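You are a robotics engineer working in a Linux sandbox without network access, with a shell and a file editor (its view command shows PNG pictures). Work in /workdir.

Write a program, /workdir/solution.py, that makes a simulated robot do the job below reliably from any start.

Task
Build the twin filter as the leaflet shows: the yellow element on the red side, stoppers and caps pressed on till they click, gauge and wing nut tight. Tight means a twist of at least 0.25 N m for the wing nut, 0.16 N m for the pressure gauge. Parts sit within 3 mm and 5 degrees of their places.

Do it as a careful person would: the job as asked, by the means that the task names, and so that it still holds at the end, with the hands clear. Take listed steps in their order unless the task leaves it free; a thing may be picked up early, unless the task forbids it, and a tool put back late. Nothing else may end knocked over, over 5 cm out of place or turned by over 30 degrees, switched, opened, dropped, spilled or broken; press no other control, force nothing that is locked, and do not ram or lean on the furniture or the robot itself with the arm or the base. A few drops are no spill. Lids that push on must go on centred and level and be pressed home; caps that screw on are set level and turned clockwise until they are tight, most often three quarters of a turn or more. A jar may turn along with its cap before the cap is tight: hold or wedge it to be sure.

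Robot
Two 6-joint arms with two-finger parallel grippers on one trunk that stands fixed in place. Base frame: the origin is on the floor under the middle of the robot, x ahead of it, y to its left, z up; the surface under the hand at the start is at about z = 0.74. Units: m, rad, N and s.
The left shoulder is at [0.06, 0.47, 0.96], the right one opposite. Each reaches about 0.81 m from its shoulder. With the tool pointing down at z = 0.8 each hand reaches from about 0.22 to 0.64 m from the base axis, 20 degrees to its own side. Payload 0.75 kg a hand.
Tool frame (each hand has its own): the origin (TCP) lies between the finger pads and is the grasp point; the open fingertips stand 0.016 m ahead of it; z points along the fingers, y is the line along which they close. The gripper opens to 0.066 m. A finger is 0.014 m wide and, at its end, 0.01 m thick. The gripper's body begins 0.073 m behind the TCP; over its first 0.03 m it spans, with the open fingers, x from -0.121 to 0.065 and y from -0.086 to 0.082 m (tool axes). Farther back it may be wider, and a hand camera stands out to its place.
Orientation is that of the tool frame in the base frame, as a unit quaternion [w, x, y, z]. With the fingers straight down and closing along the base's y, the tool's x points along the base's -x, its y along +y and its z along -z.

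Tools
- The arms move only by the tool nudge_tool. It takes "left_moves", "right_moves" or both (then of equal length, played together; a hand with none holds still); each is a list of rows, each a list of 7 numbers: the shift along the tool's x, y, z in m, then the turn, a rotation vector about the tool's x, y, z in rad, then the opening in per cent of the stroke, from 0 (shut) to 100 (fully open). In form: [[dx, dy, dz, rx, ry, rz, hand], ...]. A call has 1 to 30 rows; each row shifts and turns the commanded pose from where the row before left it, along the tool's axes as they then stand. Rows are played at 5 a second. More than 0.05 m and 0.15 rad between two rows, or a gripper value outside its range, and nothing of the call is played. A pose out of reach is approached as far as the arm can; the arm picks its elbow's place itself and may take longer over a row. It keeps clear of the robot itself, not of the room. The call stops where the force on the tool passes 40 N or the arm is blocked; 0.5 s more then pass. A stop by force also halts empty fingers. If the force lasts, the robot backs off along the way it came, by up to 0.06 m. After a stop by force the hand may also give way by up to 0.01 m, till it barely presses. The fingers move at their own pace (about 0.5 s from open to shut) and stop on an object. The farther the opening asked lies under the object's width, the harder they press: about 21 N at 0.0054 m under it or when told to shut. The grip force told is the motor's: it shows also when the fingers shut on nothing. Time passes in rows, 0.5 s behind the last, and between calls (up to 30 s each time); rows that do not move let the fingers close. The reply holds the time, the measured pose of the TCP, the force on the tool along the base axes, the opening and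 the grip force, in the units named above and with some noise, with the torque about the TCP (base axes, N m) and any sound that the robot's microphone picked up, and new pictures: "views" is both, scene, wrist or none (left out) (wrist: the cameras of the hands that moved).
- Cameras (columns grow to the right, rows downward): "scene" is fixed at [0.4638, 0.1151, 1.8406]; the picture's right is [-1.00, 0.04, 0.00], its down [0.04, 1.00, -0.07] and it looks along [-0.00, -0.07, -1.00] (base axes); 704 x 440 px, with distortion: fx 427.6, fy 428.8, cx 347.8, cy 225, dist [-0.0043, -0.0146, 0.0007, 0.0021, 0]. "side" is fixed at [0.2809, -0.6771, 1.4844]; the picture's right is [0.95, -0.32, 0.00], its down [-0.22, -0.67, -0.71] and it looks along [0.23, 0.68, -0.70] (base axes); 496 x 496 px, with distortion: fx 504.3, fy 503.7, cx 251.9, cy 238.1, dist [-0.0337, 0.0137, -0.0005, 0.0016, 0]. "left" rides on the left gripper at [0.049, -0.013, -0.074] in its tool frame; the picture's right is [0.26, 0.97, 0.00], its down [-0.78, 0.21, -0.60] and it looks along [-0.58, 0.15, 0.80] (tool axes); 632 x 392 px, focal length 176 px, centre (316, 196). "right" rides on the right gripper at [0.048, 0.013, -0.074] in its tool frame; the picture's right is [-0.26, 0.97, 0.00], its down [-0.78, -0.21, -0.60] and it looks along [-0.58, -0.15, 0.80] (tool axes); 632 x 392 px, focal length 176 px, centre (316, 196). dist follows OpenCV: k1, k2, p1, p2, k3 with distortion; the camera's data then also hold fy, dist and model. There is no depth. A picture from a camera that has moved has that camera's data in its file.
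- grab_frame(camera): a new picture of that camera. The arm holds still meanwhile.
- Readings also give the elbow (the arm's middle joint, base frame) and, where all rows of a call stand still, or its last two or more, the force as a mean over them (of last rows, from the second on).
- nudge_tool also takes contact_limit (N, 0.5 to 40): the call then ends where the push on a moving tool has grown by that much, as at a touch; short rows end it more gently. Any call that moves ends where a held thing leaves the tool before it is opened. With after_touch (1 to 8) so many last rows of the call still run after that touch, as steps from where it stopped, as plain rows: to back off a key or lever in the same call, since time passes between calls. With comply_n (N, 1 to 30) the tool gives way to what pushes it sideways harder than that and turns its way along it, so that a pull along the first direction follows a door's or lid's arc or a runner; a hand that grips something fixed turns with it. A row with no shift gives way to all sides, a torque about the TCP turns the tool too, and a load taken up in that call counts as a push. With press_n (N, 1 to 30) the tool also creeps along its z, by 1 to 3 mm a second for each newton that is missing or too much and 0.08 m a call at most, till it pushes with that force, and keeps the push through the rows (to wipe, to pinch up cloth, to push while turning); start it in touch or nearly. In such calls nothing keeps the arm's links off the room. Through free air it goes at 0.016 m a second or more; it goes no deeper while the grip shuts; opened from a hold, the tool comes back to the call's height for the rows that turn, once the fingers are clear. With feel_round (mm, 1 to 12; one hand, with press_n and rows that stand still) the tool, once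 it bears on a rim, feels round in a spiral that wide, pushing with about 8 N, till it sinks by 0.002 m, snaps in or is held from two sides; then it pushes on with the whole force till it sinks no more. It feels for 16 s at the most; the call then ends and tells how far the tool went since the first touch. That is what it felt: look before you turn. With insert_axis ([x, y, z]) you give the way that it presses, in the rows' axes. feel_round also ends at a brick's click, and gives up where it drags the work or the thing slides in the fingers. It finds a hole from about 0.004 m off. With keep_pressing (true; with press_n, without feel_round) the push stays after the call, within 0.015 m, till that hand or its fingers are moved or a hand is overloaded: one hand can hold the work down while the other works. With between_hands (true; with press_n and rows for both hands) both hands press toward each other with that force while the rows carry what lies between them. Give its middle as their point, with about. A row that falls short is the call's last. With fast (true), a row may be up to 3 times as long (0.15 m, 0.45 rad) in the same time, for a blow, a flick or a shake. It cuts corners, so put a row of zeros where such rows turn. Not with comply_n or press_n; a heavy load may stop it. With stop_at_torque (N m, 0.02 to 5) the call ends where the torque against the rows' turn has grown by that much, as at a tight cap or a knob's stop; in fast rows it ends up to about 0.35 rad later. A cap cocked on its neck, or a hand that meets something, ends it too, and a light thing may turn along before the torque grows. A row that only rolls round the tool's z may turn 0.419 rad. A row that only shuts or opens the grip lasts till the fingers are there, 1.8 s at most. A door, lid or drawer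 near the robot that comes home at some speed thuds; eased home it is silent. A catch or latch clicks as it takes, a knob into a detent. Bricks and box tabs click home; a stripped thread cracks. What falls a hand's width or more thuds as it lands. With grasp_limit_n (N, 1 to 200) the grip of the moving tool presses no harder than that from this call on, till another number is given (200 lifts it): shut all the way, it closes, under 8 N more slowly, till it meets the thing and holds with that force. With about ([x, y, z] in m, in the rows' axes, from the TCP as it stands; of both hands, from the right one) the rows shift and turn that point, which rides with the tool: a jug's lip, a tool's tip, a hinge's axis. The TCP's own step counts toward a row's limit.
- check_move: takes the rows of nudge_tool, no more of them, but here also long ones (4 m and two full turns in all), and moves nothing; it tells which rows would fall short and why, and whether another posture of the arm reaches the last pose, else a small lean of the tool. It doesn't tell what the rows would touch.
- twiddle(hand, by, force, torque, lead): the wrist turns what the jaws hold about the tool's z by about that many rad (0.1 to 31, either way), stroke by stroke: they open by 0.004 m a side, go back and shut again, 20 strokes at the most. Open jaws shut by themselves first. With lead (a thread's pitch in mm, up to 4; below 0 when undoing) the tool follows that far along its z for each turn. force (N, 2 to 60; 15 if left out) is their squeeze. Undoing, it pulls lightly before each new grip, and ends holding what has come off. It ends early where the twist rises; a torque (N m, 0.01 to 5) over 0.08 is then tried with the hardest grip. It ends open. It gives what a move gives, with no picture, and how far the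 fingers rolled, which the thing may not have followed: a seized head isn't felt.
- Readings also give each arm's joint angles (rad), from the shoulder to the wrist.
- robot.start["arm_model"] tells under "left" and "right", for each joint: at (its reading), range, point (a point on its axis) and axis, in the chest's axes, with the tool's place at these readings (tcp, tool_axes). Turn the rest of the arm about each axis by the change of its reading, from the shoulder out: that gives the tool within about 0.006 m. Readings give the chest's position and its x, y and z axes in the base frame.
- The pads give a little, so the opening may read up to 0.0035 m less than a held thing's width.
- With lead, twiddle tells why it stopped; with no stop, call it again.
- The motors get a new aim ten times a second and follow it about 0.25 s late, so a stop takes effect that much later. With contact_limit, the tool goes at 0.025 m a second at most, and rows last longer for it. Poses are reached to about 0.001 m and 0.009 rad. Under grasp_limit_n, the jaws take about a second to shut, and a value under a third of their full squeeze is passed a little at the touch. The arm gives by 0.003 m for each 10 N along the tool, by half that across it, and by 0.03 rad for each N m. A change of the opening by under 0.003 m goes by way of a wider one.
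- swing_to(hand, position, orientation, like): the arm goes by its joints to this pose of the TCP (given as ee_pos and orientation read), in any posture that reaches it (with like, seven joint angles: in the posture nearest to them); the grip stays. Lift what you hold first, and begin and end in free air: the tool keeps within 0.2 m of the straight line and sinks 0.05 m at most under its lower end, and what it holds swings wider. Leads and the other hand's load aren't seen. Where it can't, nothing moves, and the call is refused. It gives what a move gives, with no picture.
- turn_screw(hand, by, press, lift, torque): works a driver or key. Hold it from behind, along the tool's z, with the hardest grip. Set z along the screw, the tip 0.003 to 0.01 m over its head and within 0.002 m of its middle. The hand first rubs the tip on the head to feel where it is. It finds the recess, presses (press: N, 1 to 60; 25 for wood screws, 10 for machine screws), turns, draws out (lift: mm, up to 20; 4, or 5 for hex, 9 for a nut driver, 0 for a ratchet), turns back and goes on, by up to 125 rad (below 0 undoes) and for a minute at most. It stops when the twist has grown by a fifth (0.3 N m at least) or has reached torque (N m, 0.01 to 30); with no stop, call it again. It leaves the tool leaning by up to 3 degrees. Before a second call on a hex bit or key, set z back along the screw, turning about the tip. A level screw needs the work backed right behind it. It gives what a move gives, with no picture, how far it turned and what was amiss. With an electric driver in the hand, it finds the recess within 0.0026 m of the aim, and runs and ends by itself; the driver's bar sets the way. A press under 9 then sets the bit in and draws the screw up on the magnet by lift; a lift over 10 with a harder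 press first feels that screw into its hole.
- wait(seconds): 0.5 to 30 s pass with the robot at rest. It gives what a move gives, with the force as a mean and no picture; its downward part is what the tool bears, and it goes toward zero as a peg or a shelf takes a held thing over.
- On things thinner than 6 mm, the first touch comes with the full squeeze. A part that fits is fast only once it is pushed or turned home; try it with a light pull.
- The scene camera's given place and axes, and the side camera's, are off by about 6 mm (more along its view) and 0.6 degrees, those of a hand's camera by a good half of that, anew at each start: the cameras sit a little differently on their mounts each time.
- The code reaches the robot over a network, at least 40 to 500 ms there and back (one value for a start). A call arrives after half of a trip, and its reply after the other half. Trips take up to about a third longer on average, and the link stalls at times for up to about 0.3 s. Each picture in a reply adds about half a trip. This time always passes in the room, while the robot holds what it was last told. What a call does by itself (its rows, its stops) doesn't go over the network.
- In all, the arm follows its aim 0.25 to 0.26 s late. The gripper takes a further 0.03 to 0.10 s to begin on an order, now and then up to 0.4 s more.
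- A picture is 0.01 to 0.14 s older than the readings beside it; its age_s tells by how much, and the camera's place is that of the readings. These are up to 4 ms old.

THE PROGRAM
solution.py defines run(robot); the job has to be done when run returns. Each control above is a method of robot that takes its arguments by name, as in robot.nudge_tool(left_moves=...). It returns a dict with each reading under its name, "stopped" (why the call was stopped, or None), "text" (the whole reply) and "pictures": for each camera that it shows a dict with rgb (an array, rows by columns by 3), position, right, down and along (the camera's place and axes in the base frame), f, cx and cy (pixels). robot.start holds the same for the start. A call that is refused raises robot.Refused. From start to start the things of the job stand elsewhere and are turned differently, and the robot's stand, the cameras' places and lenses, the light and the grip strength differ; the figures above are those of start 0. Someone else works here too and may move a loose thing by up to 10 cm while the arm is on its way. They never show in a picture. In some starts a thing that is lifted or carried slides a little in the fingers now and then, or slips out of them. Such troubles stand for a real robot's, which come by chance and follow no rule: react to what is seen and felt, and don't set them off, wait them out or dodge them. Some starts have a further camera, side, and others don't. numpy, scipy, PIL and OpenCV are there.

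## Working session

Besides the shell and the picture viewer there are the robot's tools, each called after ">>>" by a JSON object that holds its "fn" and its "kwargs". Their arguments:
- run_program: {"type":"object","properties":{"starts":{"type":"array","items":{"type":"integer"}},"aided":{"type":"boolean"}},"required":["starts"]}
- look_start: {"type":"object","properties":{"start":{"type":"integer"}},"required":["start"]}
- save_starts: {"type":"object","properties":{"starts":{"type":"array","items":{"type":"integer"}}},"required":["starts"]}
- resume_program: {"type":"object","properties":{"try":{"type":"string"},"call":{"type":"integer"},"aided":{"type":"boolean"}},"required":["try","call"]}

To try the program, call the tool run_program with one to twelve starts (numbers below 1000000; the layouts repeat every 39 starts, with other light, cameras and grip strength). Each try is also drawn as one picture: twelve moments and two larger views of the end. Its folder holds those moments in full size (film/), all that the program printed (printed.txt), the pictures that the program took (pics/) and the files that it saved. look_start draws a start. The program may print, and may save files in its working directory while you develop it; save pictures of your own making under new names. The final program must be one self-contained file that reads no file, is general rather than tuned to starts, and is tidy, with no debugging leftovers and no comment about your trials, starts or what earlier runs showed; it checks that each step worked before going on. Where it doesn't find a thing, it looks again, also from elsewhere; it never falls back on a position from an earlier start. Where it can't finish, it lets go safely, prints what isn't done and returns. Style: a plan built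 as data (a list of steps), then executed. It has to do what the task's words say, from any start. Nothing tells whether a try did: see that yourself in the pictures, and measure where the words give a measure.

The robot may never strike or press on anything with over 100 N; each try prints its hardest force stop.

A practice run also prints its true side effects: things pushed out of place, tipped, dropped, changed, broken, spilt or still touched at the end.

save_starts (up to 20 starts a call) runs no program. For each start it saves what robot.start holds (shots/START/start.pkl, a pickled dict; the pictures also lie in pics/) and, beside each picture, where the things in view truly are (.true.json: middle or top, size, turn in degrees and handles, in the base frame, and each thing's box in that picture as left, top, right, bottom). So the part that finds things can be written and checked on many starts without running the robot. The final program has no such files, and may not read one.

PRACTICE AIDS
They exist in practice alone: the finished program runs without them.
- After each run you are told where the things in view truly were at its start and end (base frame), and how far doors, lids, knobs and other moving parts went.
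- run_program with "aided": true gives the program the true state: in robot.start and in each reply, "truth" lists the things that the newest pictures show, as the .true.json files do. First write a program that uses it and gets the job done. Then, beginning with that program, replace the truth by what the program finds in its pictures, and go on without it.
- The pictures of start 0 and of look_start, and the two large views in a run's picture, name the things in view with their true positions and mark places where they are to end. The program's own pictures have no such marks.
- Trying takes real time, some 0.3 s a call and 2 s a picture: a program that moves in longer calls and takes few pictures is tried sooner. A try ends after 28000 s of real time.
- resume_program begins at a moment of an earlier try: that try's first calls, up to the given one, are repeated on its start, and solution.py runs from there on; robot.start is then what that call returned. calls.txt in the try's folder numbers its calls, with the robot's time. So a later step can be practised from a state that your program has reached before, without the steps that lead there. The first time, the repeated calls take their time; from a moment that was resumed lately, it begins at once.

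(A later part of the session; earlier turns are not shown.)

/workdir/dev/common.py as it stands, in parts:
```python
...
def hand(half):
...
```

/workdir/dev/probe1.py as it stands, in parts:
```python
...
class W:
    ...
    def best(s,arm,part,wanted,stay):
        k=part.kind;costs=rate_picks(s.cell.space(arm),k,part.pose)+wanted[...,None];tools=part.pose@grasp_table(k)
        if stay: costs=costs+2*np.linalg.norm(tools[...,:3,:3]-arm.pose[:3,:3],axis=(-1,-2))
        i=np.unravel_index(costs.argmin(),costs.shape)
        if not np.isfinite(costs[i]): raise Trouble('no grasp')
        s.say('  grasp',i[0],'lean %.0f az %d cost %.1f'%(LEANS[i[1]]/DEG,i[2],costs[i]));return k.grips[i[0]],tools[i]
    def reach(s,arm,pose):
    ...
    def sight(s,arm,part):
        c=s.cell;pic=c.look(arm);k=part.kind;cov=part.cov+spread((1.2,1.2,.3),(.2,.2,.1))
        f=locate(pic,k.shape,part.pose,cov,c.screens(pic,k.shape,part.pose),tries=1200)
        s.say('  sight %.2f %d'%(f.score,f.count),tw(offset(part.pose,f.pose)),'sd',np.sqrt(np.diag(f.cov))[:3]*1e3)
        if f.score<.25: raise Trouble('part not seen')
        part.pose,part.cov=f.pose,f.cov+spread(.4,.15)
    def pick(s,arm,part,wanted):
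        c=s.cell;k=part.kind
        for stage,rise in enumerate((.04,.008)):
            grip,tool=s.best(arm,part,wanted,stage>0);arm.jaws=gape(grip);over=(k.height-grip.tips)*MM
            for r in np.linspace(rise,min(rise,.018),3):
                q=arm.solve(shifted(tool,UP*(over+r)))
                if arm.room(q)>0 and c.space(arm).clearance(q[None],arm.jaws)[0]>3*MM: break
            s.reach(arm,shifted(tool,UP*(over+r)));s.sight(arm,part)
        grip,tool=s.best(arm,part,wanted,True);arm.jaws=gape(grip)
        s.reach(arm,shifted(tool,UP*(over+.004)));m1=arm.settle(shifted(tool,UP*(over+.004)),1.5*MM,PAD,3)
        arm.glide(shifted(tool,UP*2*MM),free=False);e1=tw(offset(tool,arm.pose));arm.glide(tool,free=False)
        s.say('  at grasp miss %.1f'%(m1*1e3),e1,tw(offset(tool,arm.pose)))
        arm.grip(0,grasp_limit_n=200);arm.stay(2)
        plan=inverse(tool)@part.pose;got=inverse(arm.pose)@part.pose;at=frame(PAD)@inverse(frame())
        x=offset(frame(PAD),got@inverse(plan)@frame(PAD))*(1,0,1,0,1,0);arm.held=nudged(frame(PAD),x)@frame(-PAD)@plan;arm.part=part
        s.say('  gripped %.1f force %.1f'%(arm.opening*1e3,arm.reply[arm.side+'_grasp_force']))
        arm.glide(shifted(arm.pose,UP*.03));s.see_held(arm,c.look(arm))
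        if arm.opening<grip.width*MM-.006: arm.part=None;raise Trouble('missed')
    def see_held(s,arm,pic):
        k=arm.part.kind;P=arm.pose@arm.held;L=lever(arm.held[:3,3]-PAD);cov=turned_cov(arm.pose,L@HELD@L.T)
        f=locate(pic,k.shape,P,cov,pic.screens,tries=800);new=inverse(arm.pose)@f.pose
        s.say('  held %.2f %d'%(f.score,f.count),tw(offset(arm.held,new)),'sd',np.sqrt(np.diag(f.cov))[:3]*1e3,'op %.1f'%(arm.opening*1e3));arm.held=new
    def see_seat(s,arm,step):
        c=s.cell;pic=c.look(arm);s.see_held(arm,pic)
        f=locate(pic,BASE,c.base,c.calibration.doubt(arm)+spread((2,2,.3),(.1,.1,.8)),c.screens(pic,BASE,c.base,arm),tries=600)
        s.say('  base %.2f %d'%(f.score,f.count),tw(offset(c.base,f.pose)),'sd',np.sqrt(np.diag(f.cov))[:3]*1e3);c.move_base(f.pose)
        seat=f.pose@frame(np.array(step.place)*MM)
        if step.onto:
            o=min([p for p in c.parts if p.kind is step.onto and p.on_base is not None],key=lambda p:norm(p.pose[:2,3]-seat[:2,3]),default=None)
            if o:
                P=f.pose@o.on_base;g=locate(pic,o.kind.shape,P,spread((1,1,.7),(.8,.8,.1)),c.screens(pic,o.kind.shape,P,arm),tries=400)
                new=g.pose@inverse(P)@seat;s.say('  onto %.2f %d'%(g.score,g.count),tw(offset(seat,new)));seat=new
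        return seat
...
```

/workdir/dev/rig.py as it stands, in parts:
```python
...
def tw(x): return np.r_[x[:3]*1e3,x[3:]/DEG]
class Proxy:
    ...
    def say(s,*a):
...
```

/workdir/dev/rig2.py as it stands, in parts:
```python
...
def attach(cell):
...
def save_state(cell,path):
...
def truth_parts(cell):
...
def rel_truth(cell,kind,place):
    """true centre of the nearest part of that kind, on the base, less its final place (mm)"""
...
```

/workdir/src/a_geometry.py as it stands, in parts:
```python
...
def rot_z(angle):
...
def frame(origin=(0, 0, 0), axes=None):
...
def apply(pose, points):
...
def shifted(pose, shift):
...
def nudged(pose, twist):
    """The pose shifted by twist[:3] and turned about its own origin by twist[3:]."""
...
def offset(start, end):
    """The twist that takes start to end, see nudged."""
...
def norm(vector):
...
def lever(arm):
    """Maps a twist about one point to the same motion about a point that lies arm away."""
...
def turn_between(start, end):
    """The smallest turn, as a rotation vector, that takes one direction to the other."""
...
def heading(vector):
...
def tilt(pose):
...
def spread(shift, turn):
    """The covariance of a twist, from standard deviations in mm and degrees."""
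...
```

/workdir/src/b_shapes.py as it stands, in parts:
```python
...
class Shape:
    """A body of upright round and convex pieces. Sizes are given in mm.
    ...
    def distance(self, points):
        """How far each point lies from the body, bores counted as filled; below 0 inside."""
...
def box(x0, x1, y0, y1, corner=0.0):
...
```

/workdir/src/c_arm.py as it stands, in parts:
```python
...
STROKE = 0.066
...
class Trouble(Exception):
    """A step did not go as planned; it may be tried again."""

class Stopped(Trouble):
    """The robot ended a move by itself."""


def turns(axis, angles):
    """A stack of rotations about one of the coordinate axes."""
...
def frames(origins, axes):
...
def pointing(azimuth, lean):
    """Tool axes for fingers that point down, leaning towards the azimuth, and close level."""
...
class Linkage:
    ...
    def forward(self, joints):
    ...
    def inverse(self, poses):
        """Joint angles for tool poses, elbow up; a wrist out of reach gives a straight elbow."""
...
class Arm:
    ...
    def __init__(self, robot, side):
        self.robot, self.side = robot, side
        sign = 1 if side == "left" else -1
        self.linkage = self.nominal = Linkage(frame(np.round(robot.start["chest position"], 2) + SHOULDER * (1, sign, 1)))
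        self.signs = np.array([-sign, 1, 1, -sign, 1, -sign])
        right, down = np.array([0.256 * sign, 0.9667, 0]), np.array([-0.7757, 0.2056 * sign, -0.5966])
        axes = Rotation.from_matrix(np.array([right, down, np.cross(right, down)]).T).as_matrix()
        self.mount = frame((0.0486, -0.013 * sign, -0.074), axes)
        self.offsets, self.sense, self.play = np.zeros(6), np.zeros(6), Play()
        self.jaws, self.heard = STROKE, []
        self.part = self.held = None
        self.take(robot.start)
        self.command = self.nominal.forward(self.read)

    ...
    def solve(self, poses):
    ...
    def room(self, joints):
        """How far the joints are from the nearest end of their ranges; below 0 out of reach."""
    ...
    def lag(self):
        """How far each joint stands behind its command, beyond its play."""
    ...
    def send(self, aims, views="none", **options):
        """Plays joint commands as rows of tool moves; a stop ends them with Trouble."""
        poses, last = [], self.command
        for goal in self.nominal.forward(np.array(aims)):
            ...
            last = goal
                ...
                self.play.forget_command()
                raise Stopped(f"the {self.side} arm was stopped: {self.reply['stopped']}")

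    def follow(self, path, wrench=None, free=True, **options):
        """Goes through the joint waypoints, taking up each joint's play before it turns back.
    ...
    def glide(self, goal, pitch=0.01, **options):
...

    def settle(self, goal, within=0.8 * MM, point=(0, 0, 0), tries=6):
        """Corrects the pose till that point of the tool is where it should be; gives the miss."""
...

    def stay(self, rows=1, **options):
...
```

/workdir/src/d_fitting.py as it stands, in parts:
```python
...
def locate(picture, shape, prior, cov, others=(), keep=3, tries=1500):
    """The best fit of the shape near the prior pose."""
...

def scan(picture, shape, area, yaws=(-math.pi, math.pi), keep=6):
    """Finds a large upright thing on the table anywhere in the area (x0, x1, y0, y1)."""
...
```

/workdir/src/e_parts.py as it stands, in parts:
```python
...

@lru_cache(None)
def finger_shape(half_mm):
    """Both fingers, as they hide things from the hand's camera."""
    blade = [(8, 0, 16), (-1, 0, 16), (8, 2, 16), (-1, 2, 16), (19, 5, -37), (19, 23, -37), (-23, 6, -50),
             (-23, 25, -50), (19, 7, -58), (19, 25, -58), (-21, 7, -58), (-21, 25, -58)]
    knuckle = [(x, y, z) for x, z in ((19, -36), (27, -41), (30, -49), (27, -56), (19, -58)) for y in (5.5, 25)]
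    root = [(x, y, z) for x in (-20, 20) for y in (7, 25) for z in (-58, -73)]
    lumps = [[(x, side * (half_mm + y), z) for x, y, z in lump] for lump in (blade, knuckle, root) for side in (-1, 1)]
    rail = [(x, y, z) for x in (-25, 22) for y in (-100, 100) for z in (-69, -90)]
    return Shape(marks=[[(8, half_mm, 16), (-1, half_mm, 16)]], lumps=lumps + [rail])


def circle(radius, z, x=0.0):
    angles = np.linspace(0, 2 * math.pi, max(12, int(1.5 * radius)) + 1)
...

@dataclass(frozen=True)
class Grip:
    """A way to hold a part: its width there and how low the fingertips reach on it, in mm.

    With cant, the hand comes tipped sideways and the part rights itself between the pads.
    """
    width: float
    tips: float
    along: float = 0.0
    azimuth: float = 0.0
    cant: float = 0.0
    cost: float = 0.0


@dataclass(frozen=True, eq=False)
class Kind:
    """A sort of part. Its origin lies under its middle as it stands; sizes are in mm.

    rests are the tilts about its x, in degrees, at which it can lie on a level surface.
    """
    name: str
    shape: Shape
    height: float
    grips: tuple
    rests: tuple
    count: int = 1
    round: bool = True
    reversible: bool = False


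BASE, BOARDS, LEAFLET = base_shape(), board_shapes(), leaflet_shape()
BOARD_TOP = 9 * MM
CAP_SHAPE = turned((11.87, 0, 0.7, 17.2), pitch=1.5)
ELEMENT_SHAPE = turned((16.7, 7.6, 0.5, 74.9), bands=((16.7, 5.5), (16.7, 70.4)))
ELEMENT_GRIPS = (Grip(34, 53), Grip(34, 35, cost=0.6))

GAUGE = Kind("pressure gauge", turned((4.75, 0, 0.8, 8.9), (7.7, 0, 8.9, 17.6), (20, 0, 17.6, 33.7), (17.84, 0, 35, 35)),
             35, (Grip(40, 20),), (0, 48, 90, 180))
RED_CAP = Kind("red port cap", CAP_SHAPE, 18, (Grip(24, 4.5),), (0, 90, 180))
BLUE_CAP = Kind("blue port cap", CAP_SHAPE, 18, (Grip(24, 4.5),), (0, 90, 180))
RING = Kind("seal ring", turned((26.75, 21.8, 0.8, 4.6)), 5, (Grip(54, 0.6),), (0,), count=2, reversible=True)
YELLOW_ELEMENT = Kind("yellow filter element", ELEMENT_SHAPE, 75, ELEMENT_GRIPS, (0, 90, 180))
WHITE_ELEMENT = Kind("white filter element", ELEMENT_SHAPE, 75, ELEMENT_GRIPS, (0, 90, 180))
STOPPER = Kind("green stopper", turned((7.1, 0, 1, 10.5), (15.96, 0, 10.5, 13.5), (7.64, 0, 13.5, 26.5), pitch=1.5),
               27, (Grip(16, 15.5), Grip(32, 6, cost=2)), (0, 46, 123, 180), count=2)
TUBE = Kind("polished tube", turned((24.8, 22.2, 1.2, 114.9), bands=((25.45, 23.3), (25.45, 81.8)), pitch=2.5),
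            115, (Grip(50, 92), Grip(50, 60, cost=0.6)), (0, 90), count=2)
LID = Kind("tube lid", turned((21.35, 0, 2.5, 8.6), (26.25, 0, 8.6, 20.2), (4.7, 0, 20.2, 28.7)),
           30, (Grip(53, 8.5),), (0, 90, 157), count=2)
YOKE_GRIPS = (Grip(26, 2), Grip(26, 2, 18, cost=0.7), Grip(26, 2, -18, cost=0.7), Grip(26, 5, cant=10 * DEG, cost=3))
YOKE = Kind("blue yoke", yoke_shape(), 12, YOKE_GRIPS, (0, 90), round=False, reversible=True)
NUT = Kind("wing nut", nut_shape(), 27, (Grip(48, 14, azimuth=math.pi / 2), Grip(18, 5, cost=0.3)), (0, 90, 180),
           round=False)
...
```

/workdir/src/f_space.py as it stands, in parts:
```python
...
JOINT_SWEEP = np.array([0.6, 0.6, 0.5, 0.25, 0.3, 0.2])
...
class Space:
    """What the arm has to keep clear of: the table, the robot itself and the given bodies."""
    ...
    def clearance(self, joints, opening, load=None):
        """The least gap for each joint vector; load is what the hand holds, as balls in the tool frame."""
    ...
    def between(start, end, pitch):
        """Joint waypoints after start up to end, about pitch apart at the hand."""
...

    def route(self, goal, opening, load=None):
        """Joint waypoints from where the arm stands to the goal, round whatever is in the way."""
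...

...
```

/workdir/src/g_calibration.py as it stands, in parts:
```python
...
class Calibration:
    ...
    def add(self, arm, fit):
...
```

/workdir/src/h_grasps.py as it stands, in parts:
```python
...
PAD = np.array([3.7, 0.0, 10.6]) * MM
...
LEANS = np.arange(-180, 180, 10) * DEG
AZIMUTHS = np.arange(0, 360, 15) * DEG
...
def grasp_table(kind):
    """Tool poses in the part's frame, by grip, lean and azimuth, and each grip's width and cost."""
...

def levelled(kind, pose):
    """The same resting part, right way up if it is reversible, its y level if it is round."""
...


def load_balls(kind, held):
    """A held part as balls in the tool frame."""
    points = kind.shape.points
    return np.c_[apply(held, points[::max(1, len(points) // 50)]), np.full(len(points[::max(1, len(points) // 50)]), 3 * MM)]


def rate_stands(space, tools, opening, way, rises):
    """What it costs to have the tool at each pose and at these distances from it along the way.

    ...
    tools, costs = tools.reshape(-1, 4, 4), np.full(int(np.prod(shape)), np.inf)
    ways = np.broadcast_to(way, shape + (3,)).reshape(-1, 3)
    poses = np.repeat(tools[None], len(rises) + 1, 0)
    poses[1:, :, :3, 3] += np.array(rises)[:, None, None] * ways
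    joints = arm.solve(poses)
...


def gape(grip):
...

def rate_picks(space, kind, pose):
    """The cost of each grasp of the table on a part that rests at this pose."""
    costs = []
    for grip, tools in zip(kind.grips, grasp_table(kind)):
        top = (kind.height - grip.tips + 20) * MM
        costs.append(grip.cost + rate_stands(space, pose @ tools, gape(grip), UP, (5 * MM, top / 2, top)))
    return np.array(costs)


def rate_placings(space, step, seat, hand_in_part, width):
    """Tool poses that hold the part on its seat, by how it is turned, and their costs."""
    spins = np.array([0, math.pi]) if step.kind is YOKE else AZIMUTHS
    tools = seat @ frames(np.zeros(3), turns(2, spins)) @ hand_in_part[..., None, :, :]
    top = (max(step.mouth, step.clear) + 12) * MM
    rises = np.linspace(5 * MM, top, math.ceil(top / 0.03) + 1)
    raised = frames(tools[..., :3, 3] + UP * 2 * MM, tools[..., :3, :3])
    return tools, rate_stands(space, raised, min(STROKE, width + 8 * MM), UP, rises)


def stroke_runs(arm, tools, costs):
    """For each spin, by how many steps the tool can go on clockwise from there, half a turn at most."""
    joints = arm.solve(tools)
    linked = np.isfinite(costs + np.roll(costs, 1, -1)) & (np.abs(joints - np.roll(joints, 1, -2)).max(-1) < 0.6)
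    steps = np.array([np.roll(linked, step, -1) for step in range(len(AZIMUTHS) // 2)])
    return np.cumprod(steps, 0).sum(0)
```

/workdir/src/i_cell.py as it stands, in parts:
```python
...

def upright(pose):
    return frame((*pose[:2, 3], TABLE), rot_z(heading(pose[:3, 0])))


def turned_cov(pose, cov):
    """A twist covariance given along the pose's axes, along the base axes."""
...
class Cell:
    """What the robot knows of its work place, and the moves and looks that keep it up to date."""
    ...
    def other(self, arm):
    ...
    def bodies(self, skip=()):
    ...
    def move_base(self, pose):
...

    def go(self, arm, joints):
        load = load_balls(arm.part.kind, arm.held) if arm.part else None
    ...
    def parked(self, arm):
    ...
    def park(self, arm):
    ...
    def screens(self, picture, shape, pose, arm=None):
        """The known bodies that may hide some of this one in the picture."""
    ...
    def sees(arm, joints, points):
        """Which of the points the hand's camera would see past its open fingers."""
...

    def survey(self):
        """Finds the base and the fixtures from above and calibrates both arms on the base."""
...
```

```bash
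cd /workdir; python3 - <<'E'
def sub(path,old,new,cnt=1):
    s=open(path).read();assert old in s,(path,old);open(path,'w').write(s.replace(old,new) if cnt==0 else s.replace(old,new,cnt))
s=open('src/e_parts.py').read()
s=s[:s.index('@dataclass(frozen=True)\nclass Step:')]+'''@dataclass(frozen=True)
class Step:
    """One step of the leaflet: a part, where its origin goes on the base and how it is put on.

    mouths are the heights over that place at which the part may catch on its way down, and rest the
    height at which it stops by itself, all in mm. onto is the kind of part that it sits on, where
    that is not the base; twist is the least twist of a screwed part.
    """
    name: str
    kind: Kind
    place: tuple
    way: str
    mouths: tuple
    rest: float = 0.0
    onto: Kind = None
    twist: float = 0.0

    @property
    def seat(self):
        return frame(np.array(self.place) * MM)


SEATS = (("red", -58), ("blue", 58))
PLAN = [
    Step("screw in the pressure gauge", GAUGE, (0, -36, 32.3), "screw", (9,), 5.3, twist=0.16),
    Step("press the red cap on the red port", RED_CAP, (-82, -36, 32.5), "press", (14,), 1.5),
    Step("press the blue cap on the blue port", BLUE_CAP, (82, -36, 32.5), "press", (14,), 1.5),
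    *[Step(f"lay a seal ring on the {side} side", RING, (x, 17.8, 29.8), "lay", (39, 16), 2) for side, x in SEATS],
    Step("set the yellow element on the red side", YELLOW_ELEMENT, (-58, 17.8, 46), "lay", (22.5,)),
    Step("set the white element on the blue side", WHITE_ELEMENT, (58, 17.8, 46), "lay", (22.5,)),
    Step("press a stopper into the yellow element", STOPPER, (-58, 17.8, 111), "press", (10,), 1, YELLOW_ELEMENT),
    Step("press a stopper into the white element", STOPPER, (58, 17.8, 111), "press", (10,), 1, WHITE_ELEMENT),
    *[Step(f"set a tube on the {side} side", TUBE, (x, 17.8, 34.8), "lay", (103, 11)) for side, x in SEATS],
    *[Step(f"put a lid on the {side} side", LID, (x, 17.8, 141.8), "lay", (8,), onto=TUBE) for side, x in SEATS],
    Step("lay the yoke over the rod and the lids", YOKE, (0, 17.8, 161.8), "lay", (22.6, 8.7)),
    Step("screw on the wing nut", NUT, (0, 17.8, 173.8), "screw", (10.6,), 7.5, twist=0.25),
]
'''
s=s.replace('''Grip(26, 2, -18, cost=0.7), Grip(26, 5, cant=10 * DEG, cost=3))''','''Grip(26, 2, -18, cost=0.7),
              Grip(26, 5, cant=10 * DEG, cost=3), Grip(26, 5, cant=-10 * DEG, cost=3))''')
open('src/e_parts.py','w').write(s)

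sub('src/h_grasps.py','''def levelled(''','''@lru_cache(None)
def approach_table(kind):
    """The grasp table, with the hand tipped sideways for the grips that ask for it."""
    table = []
    for grip, tools in zip(kind.grips, grasp_table(kind)):
        axes = tools[..., :3, :3]
        tipping = Rotation.from_rotvec(np.cross(UP, axes[..., 1]).reshape(-1, 3) * grip.cant).as_matrix()
        tipped = tipping.reshape(axes.shape) @ axes
        table.append(frames(tools[..., :3, 3] + (axes - tipped) @ PAD, tipped))
    return np.array(table)


def levelled(''')
sub('src/h_grasps.py','''    points = kind.shape.points
    return np.c_[apply(held, points[::max(1, len(points) // 50)]), np.full(len(points[::max(1, len(points) // 50)]), 3 * MM)]
''','''    points = kind.shape.points[::max(1, len(kind.shape.points) // 50)]
    return np.c_[apply(held, points), np.full(len(points), 3 * MM)]
''')
s=open('src/h_grasps.py').read()
a=s.index('def rate_picks');b=s.index('def stroke_runs')
s=s[:a]+'''def rate_picks(space, kind, pose):
    """The cost of each grasp of the table on a part that rests at this pose."""
    costs = []
    for grip, tools in zip(kind.grips, approach_table(kind)):
        top = (kind.height - grip.tips + 20) * MM
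        costs.append(grip.cost + rate_stands(space, pose @ tools, gape(grip), (5 * MM, top / 2, top)))
    return np.array(costs)


def rate_placings(space, seat, spins, hand_in_part, width, mouth, slack=2 * MM):
    """Tool poses that hold a part on its seat, by how it is turned about the upright, and their costs."""
    seats = frames(seat[:3, 3], turns(2, spins) @ seat[:3, :3])
    tools = seats @ hand_in_part[..., None, :, :]
    top = mouth + 12 * MM
    raised = frames(tools[..., :3, 3] + UP * slack, tools[..., :3, :3])
    rises = np.linspace(5 * MM, top, math.ceil(top / 0.03) + 1)
    return tools, rate_stands(space, raised, min(STROKE, width + 8 * MM), rises)


def rate_fittings(space, step, base, hand_in_part, width, slack=2 * MM):
    """The placings of a step; those for screwing cost less the farther the tool can turn from them."""
    spins = np.array([0, math.pi]) if step.kind is YOKE else AZIMUTHS
    tools, costs = rate_placings(space, base @ step.seat, spins, hand_in_part, width, step.mouths[0] * MM, slack)
    if step.way == "screw":
        costs = costs + 0.3 * (len(AZIMUTHS) // 2 - stroke_runs(space.arm, tools, costs))
    return tools, costs


'''+s[b:]
s=s.replace('def rate_stands(space, tools, opening, way, rises):','def rate_stands(space, tools, opening, rises):')
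s=s.replace('and at these distances from it along the way.','and at these heights over it.')
s=s.replace('''    ways = np.broadcast_to(way, shape + (3,)).reshape(-1, 3)
''','').replace("poses[1:, :, :3, 3] += np.array(rises)[:, None, None] * ways","poses[1:, :, 2, 3] += np.array(rises)[:, None]")
open('src/h_grasps.py','w').write(s)

s=open('src/f_space.py').read()
a=s.index('    def route(')
s=s[:a]+'''    def passable(self, path, ends, opening, load, margin):
        """Whether the path keeps the margin; near its ends it may come as close as these do."""
        tools = self.arm.linkage.forward(np.vstack([ends, path]))[:, :3, 3]
        away = np.linalg.norm(tools[2:, None] - tools[:2], axis=2)
        needed = (self.clearance(ends, opening, load) - 1.5 * MM + away * margin / 0.12).min(1).clip(None, margin)
        return all((self.clearance(path[part], opening, load) >= needed[part]).all()
                   for part in (slice(None, None, 4), slice(None)))

    def route(self, goal, opening, load=None):
        """Joint waypoints from where the arm stands to the goal, round whatever is in the way."""
        start, rng = self.arm.joints, np.random.default_rng(0)
        ends = np.array([start, goal])
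        line = self.arm.line(self.arm.linkage.forward(goal))
        smooth = np.abs(np.diff(np.vstack([start, line, goal]), axis=0)).max() < 0.25
        if smooth and self.arm.room(line).min() > -0.03 and self.passable(line, ends, opening, load, 0.022):
            return line[::-3][::-1]
        stops = []
        for pose in self.arm.linkage.forward(ends):
            ways = [UP * 0.04, UP * 0.1, UP * 0.18, -0.05 * pose[:3, 2], UP * 0.05 - 0.1 * pose[:3, 2]]
            ways += list(UP * 0.1 + rng.normal(size=(6, 3)) * 0.05)
            stops += [self.arm.solve(shifted(pose, way)) for way in ways]
        for share in np.tile((0.0, 0.5, 1.0), 8):
            stops.append(start + share * (goal - start) - (0, rng.uniform(0, 0.9), 0, 0, 0, 0)
                         + rng.normal(size=6) * (0.1, 0.05, 0.3, 0.2, 0.3, 0.3))
        stops = np.array(stops)
        stops = stops[self.arm.room(stops) > 0]
        gaps = self.clearance(stops, opening, load)
        for margin in (0.022, 0.012, 0.005):
            path = self.search(np.vstack([ends, stops[gaps > margin / 2]]), opening, load, margin)
            if path is not None:
                return path
        raise Trouble(f"the {self.arm.side} arm finds no free way")

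    def search(self, stops, opening, load, margin):
        """The shortest chain of stops from the first to the second that keeps the margin."""
        costs, checked = np.linalg.norm((stops[:, None] - stops) * JOINT_SWEEP, axis=2) + 0.05, set()
        for _ in range(80):
            total, towards_goal = dijkstra(costs, indices=1, return_predecessors=True)
            if not np.isfinite(total[0]):
                break
            order = [0]
            while order[-1] != 1:
                order.append(towards_goal[order[-1]])
            legs = list(zip(order, order[1:]))
            for a, b in [leg for leg in legs if leg not in checked]:
                if not self.passable(self.between(stops[a], stops[b], 0.012), stops[:2], opening, load, margin):
                    costs[a, b] = costs[b, a] = np.inf
                    break
                checked.add((a, b))
            else:
                return np.vstack([self.between(stops[a], stops[b], 0.04) for a, b in legs])
        return None
'''
open('src/f_space.py','w').write(s)

sub('src/c_arm.py','''class Stopped(Trouble):
    """The robot ended a move by itself."""
''','''class Lost(Trouble):
    """Things may no longer be where they were thought to be."""
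''')
sub('src/c_arm.py','raise Stopped(','raise Lost(')
sub('src/c_arm.py','self.part = self.held = None','self.part = self.held = self.grasp = None')
sub('src/c_arm.py','''    def settle(''','''    def lift(self, rise):
        """Goes straight up, as far as the arm can."""
        path = self.line(shifted(self.pose, UP * rise))
        path = path[np.cumprod(self.room(path) > min(-0.03, self.room(self.joints))).astype(bool)]
        if len(path):
            self.follow(path)

    def settle(''')
sub('src/d_fitting.py','''def scan(''','''def track(picture, shape, pose, close, wide, others):
    """The fit close to the pose, or one from the wider prior where that is clearly better."""
    near, far = locate(picture, shape, pose, close, others, 2, 500), locate(picture, shape, pose, wide, others, 3, 1500)
    return (far, True) if far.score > near.score + 0.08 else (near, False)


def scan(''')

sub('src/i_cell.py','''    def survey(self):''','''    def overview(self, seed, count=3):
        """Pictures of the whole table from both hands; each seed gives other places to look from."""
        rng, pictures = np.random.default_rng(seed), []
        spots = np.mgrid[0.2:0.76:0.05, -0.65:0.66:0.05, TABLE:TABLE + 1].reshape(3, -1).T
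        spots = spots[BASE.distance(apply(inverse(self.base), spots)) > 0.01]
        known = np.full(len(spots), 0.1)
        for arm in self.arms:
            origins = rng.uniform((0.25, -0.1, 0.9), (0.62, 0.6, 1.02), (1200, 3)) * (1, -arm.signs[0], 1)
            azimuths, rolls = rng.uniform(-math.pi, math.pi, (2, 1200))
            stands = arm.solve(frames(origins, pointing(azimuths, rng.uniform(0, 55 * DEG, 1200)) @ turns(2, rolls)))
            stands = stands[(arm.room(stands) > 0.1) & (np.abs(stands[:, 3]) < 1.3)]
            space = Space(arm, self.other(arm), self.bodies() + [(LOOSE_THINGS, np.eye(4))])
            stands = stands[space.clearance(stands, STROKE) > 0.025]
            cameras = arm.linkage.forward(stands) @ arm.mount
            rays = spots - cameras[:, None, :3, 3]
            depths = (rays * cameras[:, None, :3, 2]).sum(2).clip(0.05)
            details = (0.25 / depths) ** 2 * (rays[..., 2] / np.linalg.norm(rays, axis=2)) ** 2
            details = details.clip(0, 1.5) * [self.sees(arm, joints, spots) for joints in stands]
            for _ in range(count):
                merits = np.log(known + details).mean(1) - 0.015 * np.abs(stands - arm.joints).max(1)
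                best = int(np.argmax(merits))
                known, details[best] = known + details[best], 0
                arm.jaws = STROKE
                arm.follow(space.route(stands[best], STROKE))
                pictures.append(self.look(arm))
            arm.follow(space.route(self.parked(arm), STROKE))
        return pictures

    def survey(self):''')
sub('src/i_cell.py','''

def upright(''','''LOOSE_THINGS = Shape(slabs=[(box(150, 900, -900, 900), 700, 865)], pitch=300)


def upright(''')
sub('src/i_cell.py','''    def go(self, arm, joints):''','''    def see_base(self, arm, picture):
        """Fits the base in a picture of this hand and takes that as its place; gives the fit's pose."""
        doubt, others = self.calibration.doubt(arm), self.screens(picture, BASE, self.base, arm)
        for slack, tries in ((spread((2, 2, 0.3), (0.1, 0.1, 0.8)), 600), (spread((10, 10, 0.5), (0.2, 0.2, 6)), 5000)):
            fit = locate(picture, BASE, self.base, doubt + slack, others, tries=tries)
            self.robot.say('  base %.2f %d' % (fit.score, fit.count), tw(offset(self.base, fit.pose)))  #dev
            if fit.score > 0.42:
                self.move_base(fit.pose)
                return fit.pose
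        raise Lost("the base is not where it was")

    def go(self, arm, joints):''')
E
cat > src/j_handling.py <<'E'
from i_cell import *  #dev


# ---------------------------------------------------------------- handling one part

SNUG, SLIPPED = spread((1.2, 0.6, 1.2), (0.7, 0.8, 0.7)), spread((4, 0.6, 4), (1.2, 10, 1.2))


def push(tool, held, force, twist=0.0):
    """The wrench at the TCP that presses a held part down, and twists it clockwise."""
    down = -UP * force
    return np.r_[down, np.cross(tool[:3, :3] @ held[:3, 3], down) - UP * twist]


class Hand:
    """Picks parts up with one arm, puts them down and fits them, watching with the hand's camera."""

    def __init__(self, cell, arm):
        self.cell, self.arm = cell, arm
        self.say = cell.robot.say  #dev

    def reach(self, pose):
        self.cell.go(self.arm, self.arm.solve(pose))

    # ---- picking up

    def choose_grasp(self, part, wanted, stay):
        """The cheapest grasp, given what each grip and lean will cost later; with stay, one near the hand."""
        part.pose = levelled(part.kind, part.pose)
        tools = part.pose @ approach_table(part.kind)
        costs = rate_picks(self.cell.space(self.arm), part.kind, part.pose) + wanted[..., None]
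        costs += 2 * stay * np.linalg.norm(tools[..., :3, :3] - self.arm.pose[:3, :3], axis=(-1, -2))
        if not np.isfinite(costs.min()):
            raise Trouble(f"the {part.kind.name} offers no grasp")
        best = np.unravel_index(costs.argmin(), costs.shape)
        self.say('  grasp', best[0], 'lean %.0f az %d cost %.1f' % (LEANS[best[1]] / DEG, best[2], costs[best]))  #dev
        return part.kind.grips[best[0]], tools[best], inverse(grasp_table(part.kind)[best])

    def sight(self, part):
        """Fits a loose part in a new picture; gives how far that moved it."""
        picture, shape, before = self.cell.look(self.arm), part.kind.shape, part.middle
        close = part.cov + spread((1.2, 1.2, 0.3), (0.2, 0.2, 0.1))
        wide = close + spread((4, 4, 2), (5, 5, 0.1 if part.kind.round and tilt(part.pose) < 0.3 else 5))
        fit, jumped = track(picture, shape, part.pose, close, wide, self.cell.screens(picture, shape, part.pose))
        self.say('  sight %.2f %d' % (fit.score, fit.count), jumped, tw(offset(part.pose, fit.pose)))  #dev
        if fit.score < 0.35:
            raise Lost(f"the {part.kind.name} is not where it was")
        part.pose, part.cov = fit.pose, fit.cov + spread(0.4, 0.15)
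        return norm(part.middle - before)

    def approach(self, part, wanted):
        """Brings the open hand just over the part, till two looks agree on where that is."""
        arm = self.arm
        for look in range(5):
            grip, tool, held = self.choose_grasp(part, wanted, stay=look > 0)
            arm.jaws = gape(grip)
            over = apply(part.pose, part.kind.shape.points)[:, 2].max() - apply(tool, PAD)[2] + 6 * MM
            stands = [shifted(tool, UP * (over + rise * MM)) for rise in ((7,) if look else (40, 28, 16))]
            joints = arm.solve(np.array(stands))
            usable = (arm.room(joints) > 0) & (self.cell.space(arm).clearance(joints, arm.jaws) > 3 * MM)
            self.reach(stands[usable.argmax() if usable.any() else -1])
            if self.sight(part) < 3 * MM and look:
                grip, tool, held = self.choose_grasp(part, wanted, stay=True)
                arm.jaws = gape(grip)
                self.reach(shifted(tool, UP * (over + 3 * MM)))
                arm.settle(shifted(tool, UP * (over + 3 * MM)), 1.5 * MM, PAD, 3)
                return grip, tool, held, over
        raise Lost(f"the {part.kind.name} does not keep still")

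    def take_hold(self, part, grip, tool, held):
        """Goes to the grasp from close by and shuts the jaws on the part."""
        arm = self.arm
        for sink in (-2, 0, 1.5, 3):
            arm.glide(shifted(tool, -UP * sink * MM), free=False)
            short = arm.pose[2, 3] - tool[2, 3]
            if sink >= 0 and short < 0.8 * MM:
                break
        self.say('  at grasp', sink, tw(offset(tool, arm.pose)))  #dev
        if short > 4 * MM:
            raise Lost(f"the fingers met something over the {part.kind.name}")
        miss = inverse(arm.pose) @ tool
        arm.grip(0, grasp_limit_n=200)
        arm.stay(2)
        self.say('  gripped %.1f force %.1f' % (arm.opening * 1e3, arm.reply[arm.side + '_grasp_force']))  #dev
        if not -5 < arm.opening / MM - grip.width < 2:
            arm.grip(gape(grip))
            raise Lost(f"the jaws did not close on the {part.kind.name}")
        in_plane = offset(frame(PAD), miss @ frame(PAD)) * (1, 0, 1, 0, 1, 0)
        arm.part, arm.held = part, nudged(frame(PAD), in_plane) @ frame(-PAD) @ held
        arm.grasp = arm.held

    def pick(self, part, wanted):
        grip, tool, held, over = self.approach(part, wanted)
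        self.take_hold(part, grip, tool, held)
        part.on_base = None
        self.arm.lift(over + 15 * MM)
        self.see_held(self.cell.look(self.arm))

    def see_held(self, picture):
        """Fits the held part in the picture, as it may have slid in the fingers."""
        arm, about_pad = self.arm, lever(self.arm.grasp[:3, 3] - PAD)
        close, wide = (turned_cov(arm.pose, about_pad @ cov @ about_pad.T) for cov in (SNUG, SLIPPED))
        fit, slid = track(picture, arm.part.kind.shape, arm.pose @ arm.grasp, close, wide, picture.screens)
        self.say('  held %.2f %d' % (fit.score, fit.count), slid and 'SLID', tw(offset(arm.grasp, inverse(arm.pose) @ fit.pose)), 'op %.1f' % (arm.opening * 1e3))  #dev
        if fit.score < 0.35:
            raise Lost(f"the {arm.part.kind.name} does not sit in the fingers as it should")
        arm.held = inverse(arm.pose) @ fit.pose
        if slid:
            arm.grasp = arm.held

    # ---- setting down

    def goal(self, seat, height):
        """The tool pose that holds the part at that height over the seat."""
        now = self.arm.pose @ self.arm.held
        axes = rot(turn_between(now[:3, 2], seat[:3, 2])) @ now[:3, :3]
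        if self.arm.part.kind is YOKE:
            axes = max((seat[:3, :3], seat[:3, :3] @ rot_z(math.pi)), key=lambda way: way[:, 0] @ now[:3, 0])
        return frame(seat[:3, 3] + UP * height, axes) @ inverse(self.arm.held)

    def height(self, seat):
        return (self.arm.pose @ self.arm.held)[2, 3] - seat[2, 3]

    def lower(self, seat, start, end):
        """Lowers the part in small steps till it is held up; gives the height it got to."""
        for aim in np.r_[np.arange(start, end + MM, -3 * MM), end]:
            self.arm.glide(self.goal(seat, aim), free=False)
            self.log(seat, 'to %.0f' % (aim * 1e3))  #dev
            if self.height(seat) > aim + 5.5 * MM:
                break
        return self.height(seat)

    def let_go(self):
        """Eases off and opens the jaws; the part stays where it was held."""
        arm = self.arm
        arm.follow([arm.joints], free=False)
        arm.part.pose, arm.part.cov = arm.pose @ arm.held, spread(2, 1)
        arm.part = None
        arm.grip(arm.opening + 11 * MM)

    def put_down(self, pose):
        """Sets the held part on the table at this pose."""
        part = self.arm.part
        self.reach(shifted(pose, UP * 0.02) @ inverse(self.arm.held))
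        self.see_held(self.cell.look(self.arm))
        self.arm.glide(self.goal(pose, 10 * MM))
        self.lower(pose, 5 * MM, -3 * MM)
        self.let_go()
        part.pose, part.cov = shifted(pose, (part.pose - pose)[:3, 3] * (1, 1, 0)), spread((3, 3, 0.5), (0.5, 0.5, 2))
        self.withdraw(part)

    def withdraw(self, part):
        self.arm.lift(apply(part.pose, part.kind.shape.points)[:, 2].max() - apply(self.arm.pose, PAD)[2] + 0.02)

    # ---- fitting on the base

    def see_seat(self, step):
        """Looks at the held part and at what it goes on; gives the seat's pose."""
        cell, picture = self.cell, self.cell.look(self.arm)
        self.see_held(picture)
        base = cell.see_base(self.arm, picture)
        seat = base @ step.seat
        for below in cell.parts:
            if below.kind is step.onto and below.on_base is not None and abs(below.on_base - step.seat)[0, 3] < 0.01:
                pose, shape = base @ below.on_base, below.kind.shape
                fit = locate(picture, shape, pose, spread((1, 1, 0.7), (0.8, 0.8, 0.1)),
                             cell.screens(picture, shape, pose, self.arm), tries=400)
                self.say('  onto %.2f %d' % (fit.score, fit.count), tw(offset(seat, fit.pose @ inverse(pose) @ seat)))  #dev
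                if fit.score > 0.35:
                    seat = fit.pose @ inverse(pose) @ seat
        return seat

    def bring(self, step):
        """Carries the held part to just over its seat."""
        arm, space = self.arm, self.cell.space(self.arm)
        for slack in (2 * MM, 5 * MM):
            tools, costs = rate_fittings(space, step, self.cell.base, inverse(arm.held), arm.opening, slack)
            if np.isfinite(costs.min()):
                return self.reach(shifted(tools[costs.argmin()], UP * (step.mouths[0] + 12) * MM))
        raise Trouble(f"the {step.kind.name} cannot be fitted as it is held")

    def line_up(self, step, height, aside):
        """Centres the part at that height over its seat, shifted aside; gives that shifted seat."""
        for look in range(7):
            seat = shifted(self.see_seat(step), aside)
            miss = offset(self.arm.pose @ self.arm.held, self.goal(seat, height) @ self.arm.held)
            self.log(seat, 'hover')  #dev
            sideways = norm(miss[:2]) + 0.5 * step.kind.shape.reach * abs(miss[5])
            if (look and sideways < (0.5 + 0.1 * look) * MM and abs(miss[2]) < 3 * MM) or look == 6:
                return seat
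            self.arm.glide(self.goal(seat, height + 2 * MM * (sideways > 2 * MM)))

    def insert(self, step):
        """Brings the part down to where it rests by itself; where it catches, lifts it and tries again."""
        for index, mouth in enumerate(step.mouths):
            last = index == len(step.mouths) - 1
            floor = step.rest if last else max(step.mouths[index + 1] + 6, mouth - 20)
            for attempt in range(7):
                aside = rot_z(2.4 * attempt)[:, 0] * 0.45 * MM * math.sqrt(max(0, attempt - 1))
                seat = self.line_up(step, (mouth + 4) * MM, aside)
                height = self.lower(seat, mouth * MM, (floor - 4 * last) * MM) / MM
                if height < min(floor + 4, (floor + mouth) / 2):
                    break
                self.say('  STUCK')  #dev
                self.arm.glide(self.goal(seat, (mouth + 5) * MM), free=False)
            else:
                raise Trouble(f"the {step.kind.name} does not go on")
        return seat

    def press(self, seat, heard):
        """Presses harder and harder till the part clicks; heard counts the sounds that came before."""
        arm, tool = self.arm, self.goal(seat, self.height(seat))
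        for force in range(6, 25, 3):
            arm.follow([arm.solve(tool)], wrench=push(tool, arm.held, force))
            self.log(seat, 'F %d' % force)  #dev
            if any("snap" in sound or "click" in sound for sound in arm.heard[heard:]):
                return
        if self.height(seat) > 2.5 * MM:
            raise Trouble(f"the {arm.part.kind.name} does not click")
E
cat > dev/probe3.py <<'E'
from rig2 import *
from j_handling import *
def log(s,seat,what):
    arm=s.arm;P=inverse(seat)@arm.pose@arm.held;st=s.cell.step
    s.say('   ',what,'at',np.r_[P[:3,3]*1e3,tilt(P)/DEG].round(1),'lag',(arm.lag()*1e3).round().astype(int),rel_truth(s.cell,st.kind,st.place))
Hand.log=log
def wanted(cell,arm,step):
    o=cell.other(arm);keep=o.read;o.read=cell.parked(o)-o.offsets;S=cell.space(arm);o.read=keep
    return S,np.array([rate_fittings(S,step,cell.base,tb[:,0],g.width*MM)[1].min(-1) for g,tb in zip(step.kind.grips,grasp_table(step.kind))])
def stroke(H,step,seat,F):
    arm=H.arm;c=H.cell;g=H.goal(seat,H.height(seat))
    tools=np.array([seat@frame(axes=rot_z(-a))@inverse(seat)@g for a in np.arange(37)*5*DEG]);Q=arm.solve(tools)
    ok=(arm.room(Q)>-.02)&(c.space(arm).clearance(Q,arm.opening+.010)>.5*MM)&(np.abs(np.diff(Q,axis=0,prepend=Q[:1])).max(1)<.3);m=len(ok) if ok.all() else ok.argmin()
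    H.say('  stroke',(m-1)*5,'lean %.0f'%(tilt(g@frame(axes=np.diag([1.,-1,-1])))/DEG),arm.side);hi=0;i=0
    for i in range(2,m,2):
        arm.follow(Q[i-1:i+1],wrench=push(g,arm.held,F));b=offset(tools[i],arm.pose)[5]/DEG
        H.log(seat,'turn %d behind %.1f tq %.2f q5 %.2f'%(i*5,b,arm.reply[arm.side+'_ft_torque'][2],arm.joints[4]))
        c.hi+=arm.lag()[5]>.025
        if c.hi>7 or arm.lag()[5]>.16 or any('crack' in h for h in arm.heard): return i*5,True
    return i*5,False
def screw(hands,H,step,seat,F):
    c=H.cell;part=H.arm.part;k=part.kind;c.hi=0;total=0
    for n in range(40):
        a,tight=stroke(H,step,seat,F);total+=a;arm=H.arm
        P=inverse(seat)@arm.pose@arm.held;H.let_go();part.on_base=step.seat@frame((0,0,P[2,3]),rot_z(heading(P[:3,0])));c.move_base(c.base)
        if tight or total>2900: H.say('  total',total);c.look(arm);H.withdraw(part);return
        best=None
        for h in hands:
            o=c.other(h.arm);keep=o.read;o.read=c.parked(o)-o.offsets;S=c.space(h.arm,[part]);o.read=keep
            for grip,tb in zip(k.grips,grasp_table(k)):
                T=part.pose@frames(np.zeros(3),turns(2,AZIMUTHS))@tb[:,0][:,None]
                co=grip.cost+rate_stands(S,T,gape(grip),(.002,));r=stroke_runs(h.arm,T,co);sc=co-.5*r+3*(h is not H)+.7*np.abs(T[...,2,2]-arm.pose[2,2])
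                if not k.round: sc[:,np.arange(24)%12!=0]=np.inf
                i=np.unravel_index(sc.argmin(),sc.shape)
                if best is None or sc[i]<best[0]: best=(sc[i],h,grip,inverse(part.pose)@T[i],r[i],LEANS[i[0]])
        _,h,grip,rel,r,lean=best;H.say('  next',h.arm.side,grip.width,'run',r*15,'lean %.0f'%(lean/DEG))
        if h is not H: H.withdraw(part);c.park(arm);H=h;arm=h.arm
        arm.jaws=gape(grip) if k.round else STROKE;arm.stay(2);H.reach(shifted(part.pose@rel,UP*2*MM))
        pic=c.look(arm);B=c.see_base(arm,pic);seat=B@step.seat;P=B@part.on_base
        f=locate(pic,k.shape,P,spread((.5,.5,1.5),(.3,.3,.1 if k.round else 6)),c.screens(pic,k.shape,P,arm),tries=600)
        P=nudged(P,offset(P,f.pose)*(0,0,1,0,0,1));H.say('  part %.2f'%f.score,tw(offset(B@part.on_base,f.pose)),'h %.1f total %d'%((inverse(seat)@P)[2,3]*1e3,total))
        part.on_base=inverse(B)@P;H.take_hold(part,grip,P@rel,inverse(rel))
def do(hands,step,F):
    c=hands[0].cell;c.tag=step.name;c.step=step;res=[]
    for H in hands:
        S,w=wanted(c,H.arm,step)
        for p in c.parts:
            if p.kind is step.kind and p.on_base is None:
                p.pose=levelled(p.kind,p.pose);res.append(((rate_picks(S,p.kind,p.pose).min(-1)+w).min(),H,p,w))
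    cost,H,p,w=min(res,key=lambda r:r[0]);H.say('STEP',step.name,H.arm.side,'%.1f'%cost)
    if not np.isfinite(cost): raise Trouble('not direct')
    c.park(c.other(H.arm));H.pick(p,w);H.bring(step);n=len(H.arm.heard);seat=H.insert(step)
    if step.way=='press': H.press(seat,n)
    if step.way=='screw': return screw(hands,H,step,seat,F)
    H.let_go();p.on_base=step.seat@frame(axes=rot_z(heading((inverse(seat)@p.pose)[:3,0])));c.move_base(c.base);H.withdraw(p);H.say('  DONE',rel_truth(c,step.kind,step.place))
def main(robot,steps,F=5):
    cell=Cell(Proxy(robot));attach(cell);cell.tag='cal';cell.survey();save_state(cell,'state.pkl');cell.tag='overview';cell.overview(0);cell.tag='scene2';cell.robot.grab_frame(camera='scene')
    cell.robot.truth=cell.robot.truth0();truth_parts(cell);hands=[Hand(cell,a) for a in cell.arms]
    for st in steps:
        for attempt in range(2):
            try: do(hands,st,F);break
            except Trouble as e:
                cell.robot.say('TROUBLE',e);print(st.name,e)
                if any(a.part for a in cell.arms): return
                for a in cell.arms: a.lift(.05);cell.park(a)
                cell.robot.grab_frame(camera='scene');cell.robot.truth=cell.robot.truth0();refresh(cell)
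def refresh(cell):
    old=cell.parts;cell.parts=[];truth_parts(cell);fixed=[p for p in old if p.on_base is not None]
    cell.parts=fixed+[p for p in cell.parts if not any(q.kind is p.kind and norm(q.middle-p.middle)<.02 for q in fixed)]
Proxy.truth0=lambda s:s.truth
E
cat > solution.py <<'E'
import sys; sys.path.insert(0,'/workdir/dev')
from probe3 import *
def run(robot):
    k=int(os.getcwd().split('start')[-1])
    main(robot,PLAN[:1],(4,8)[k%2])
E
python3 -c "import solution"; free -m
```

```text
               total        used        free      shared  buff/cache   available
Mem:            3991         382        3568          13         260        3609
Swap:              0           0           0
```

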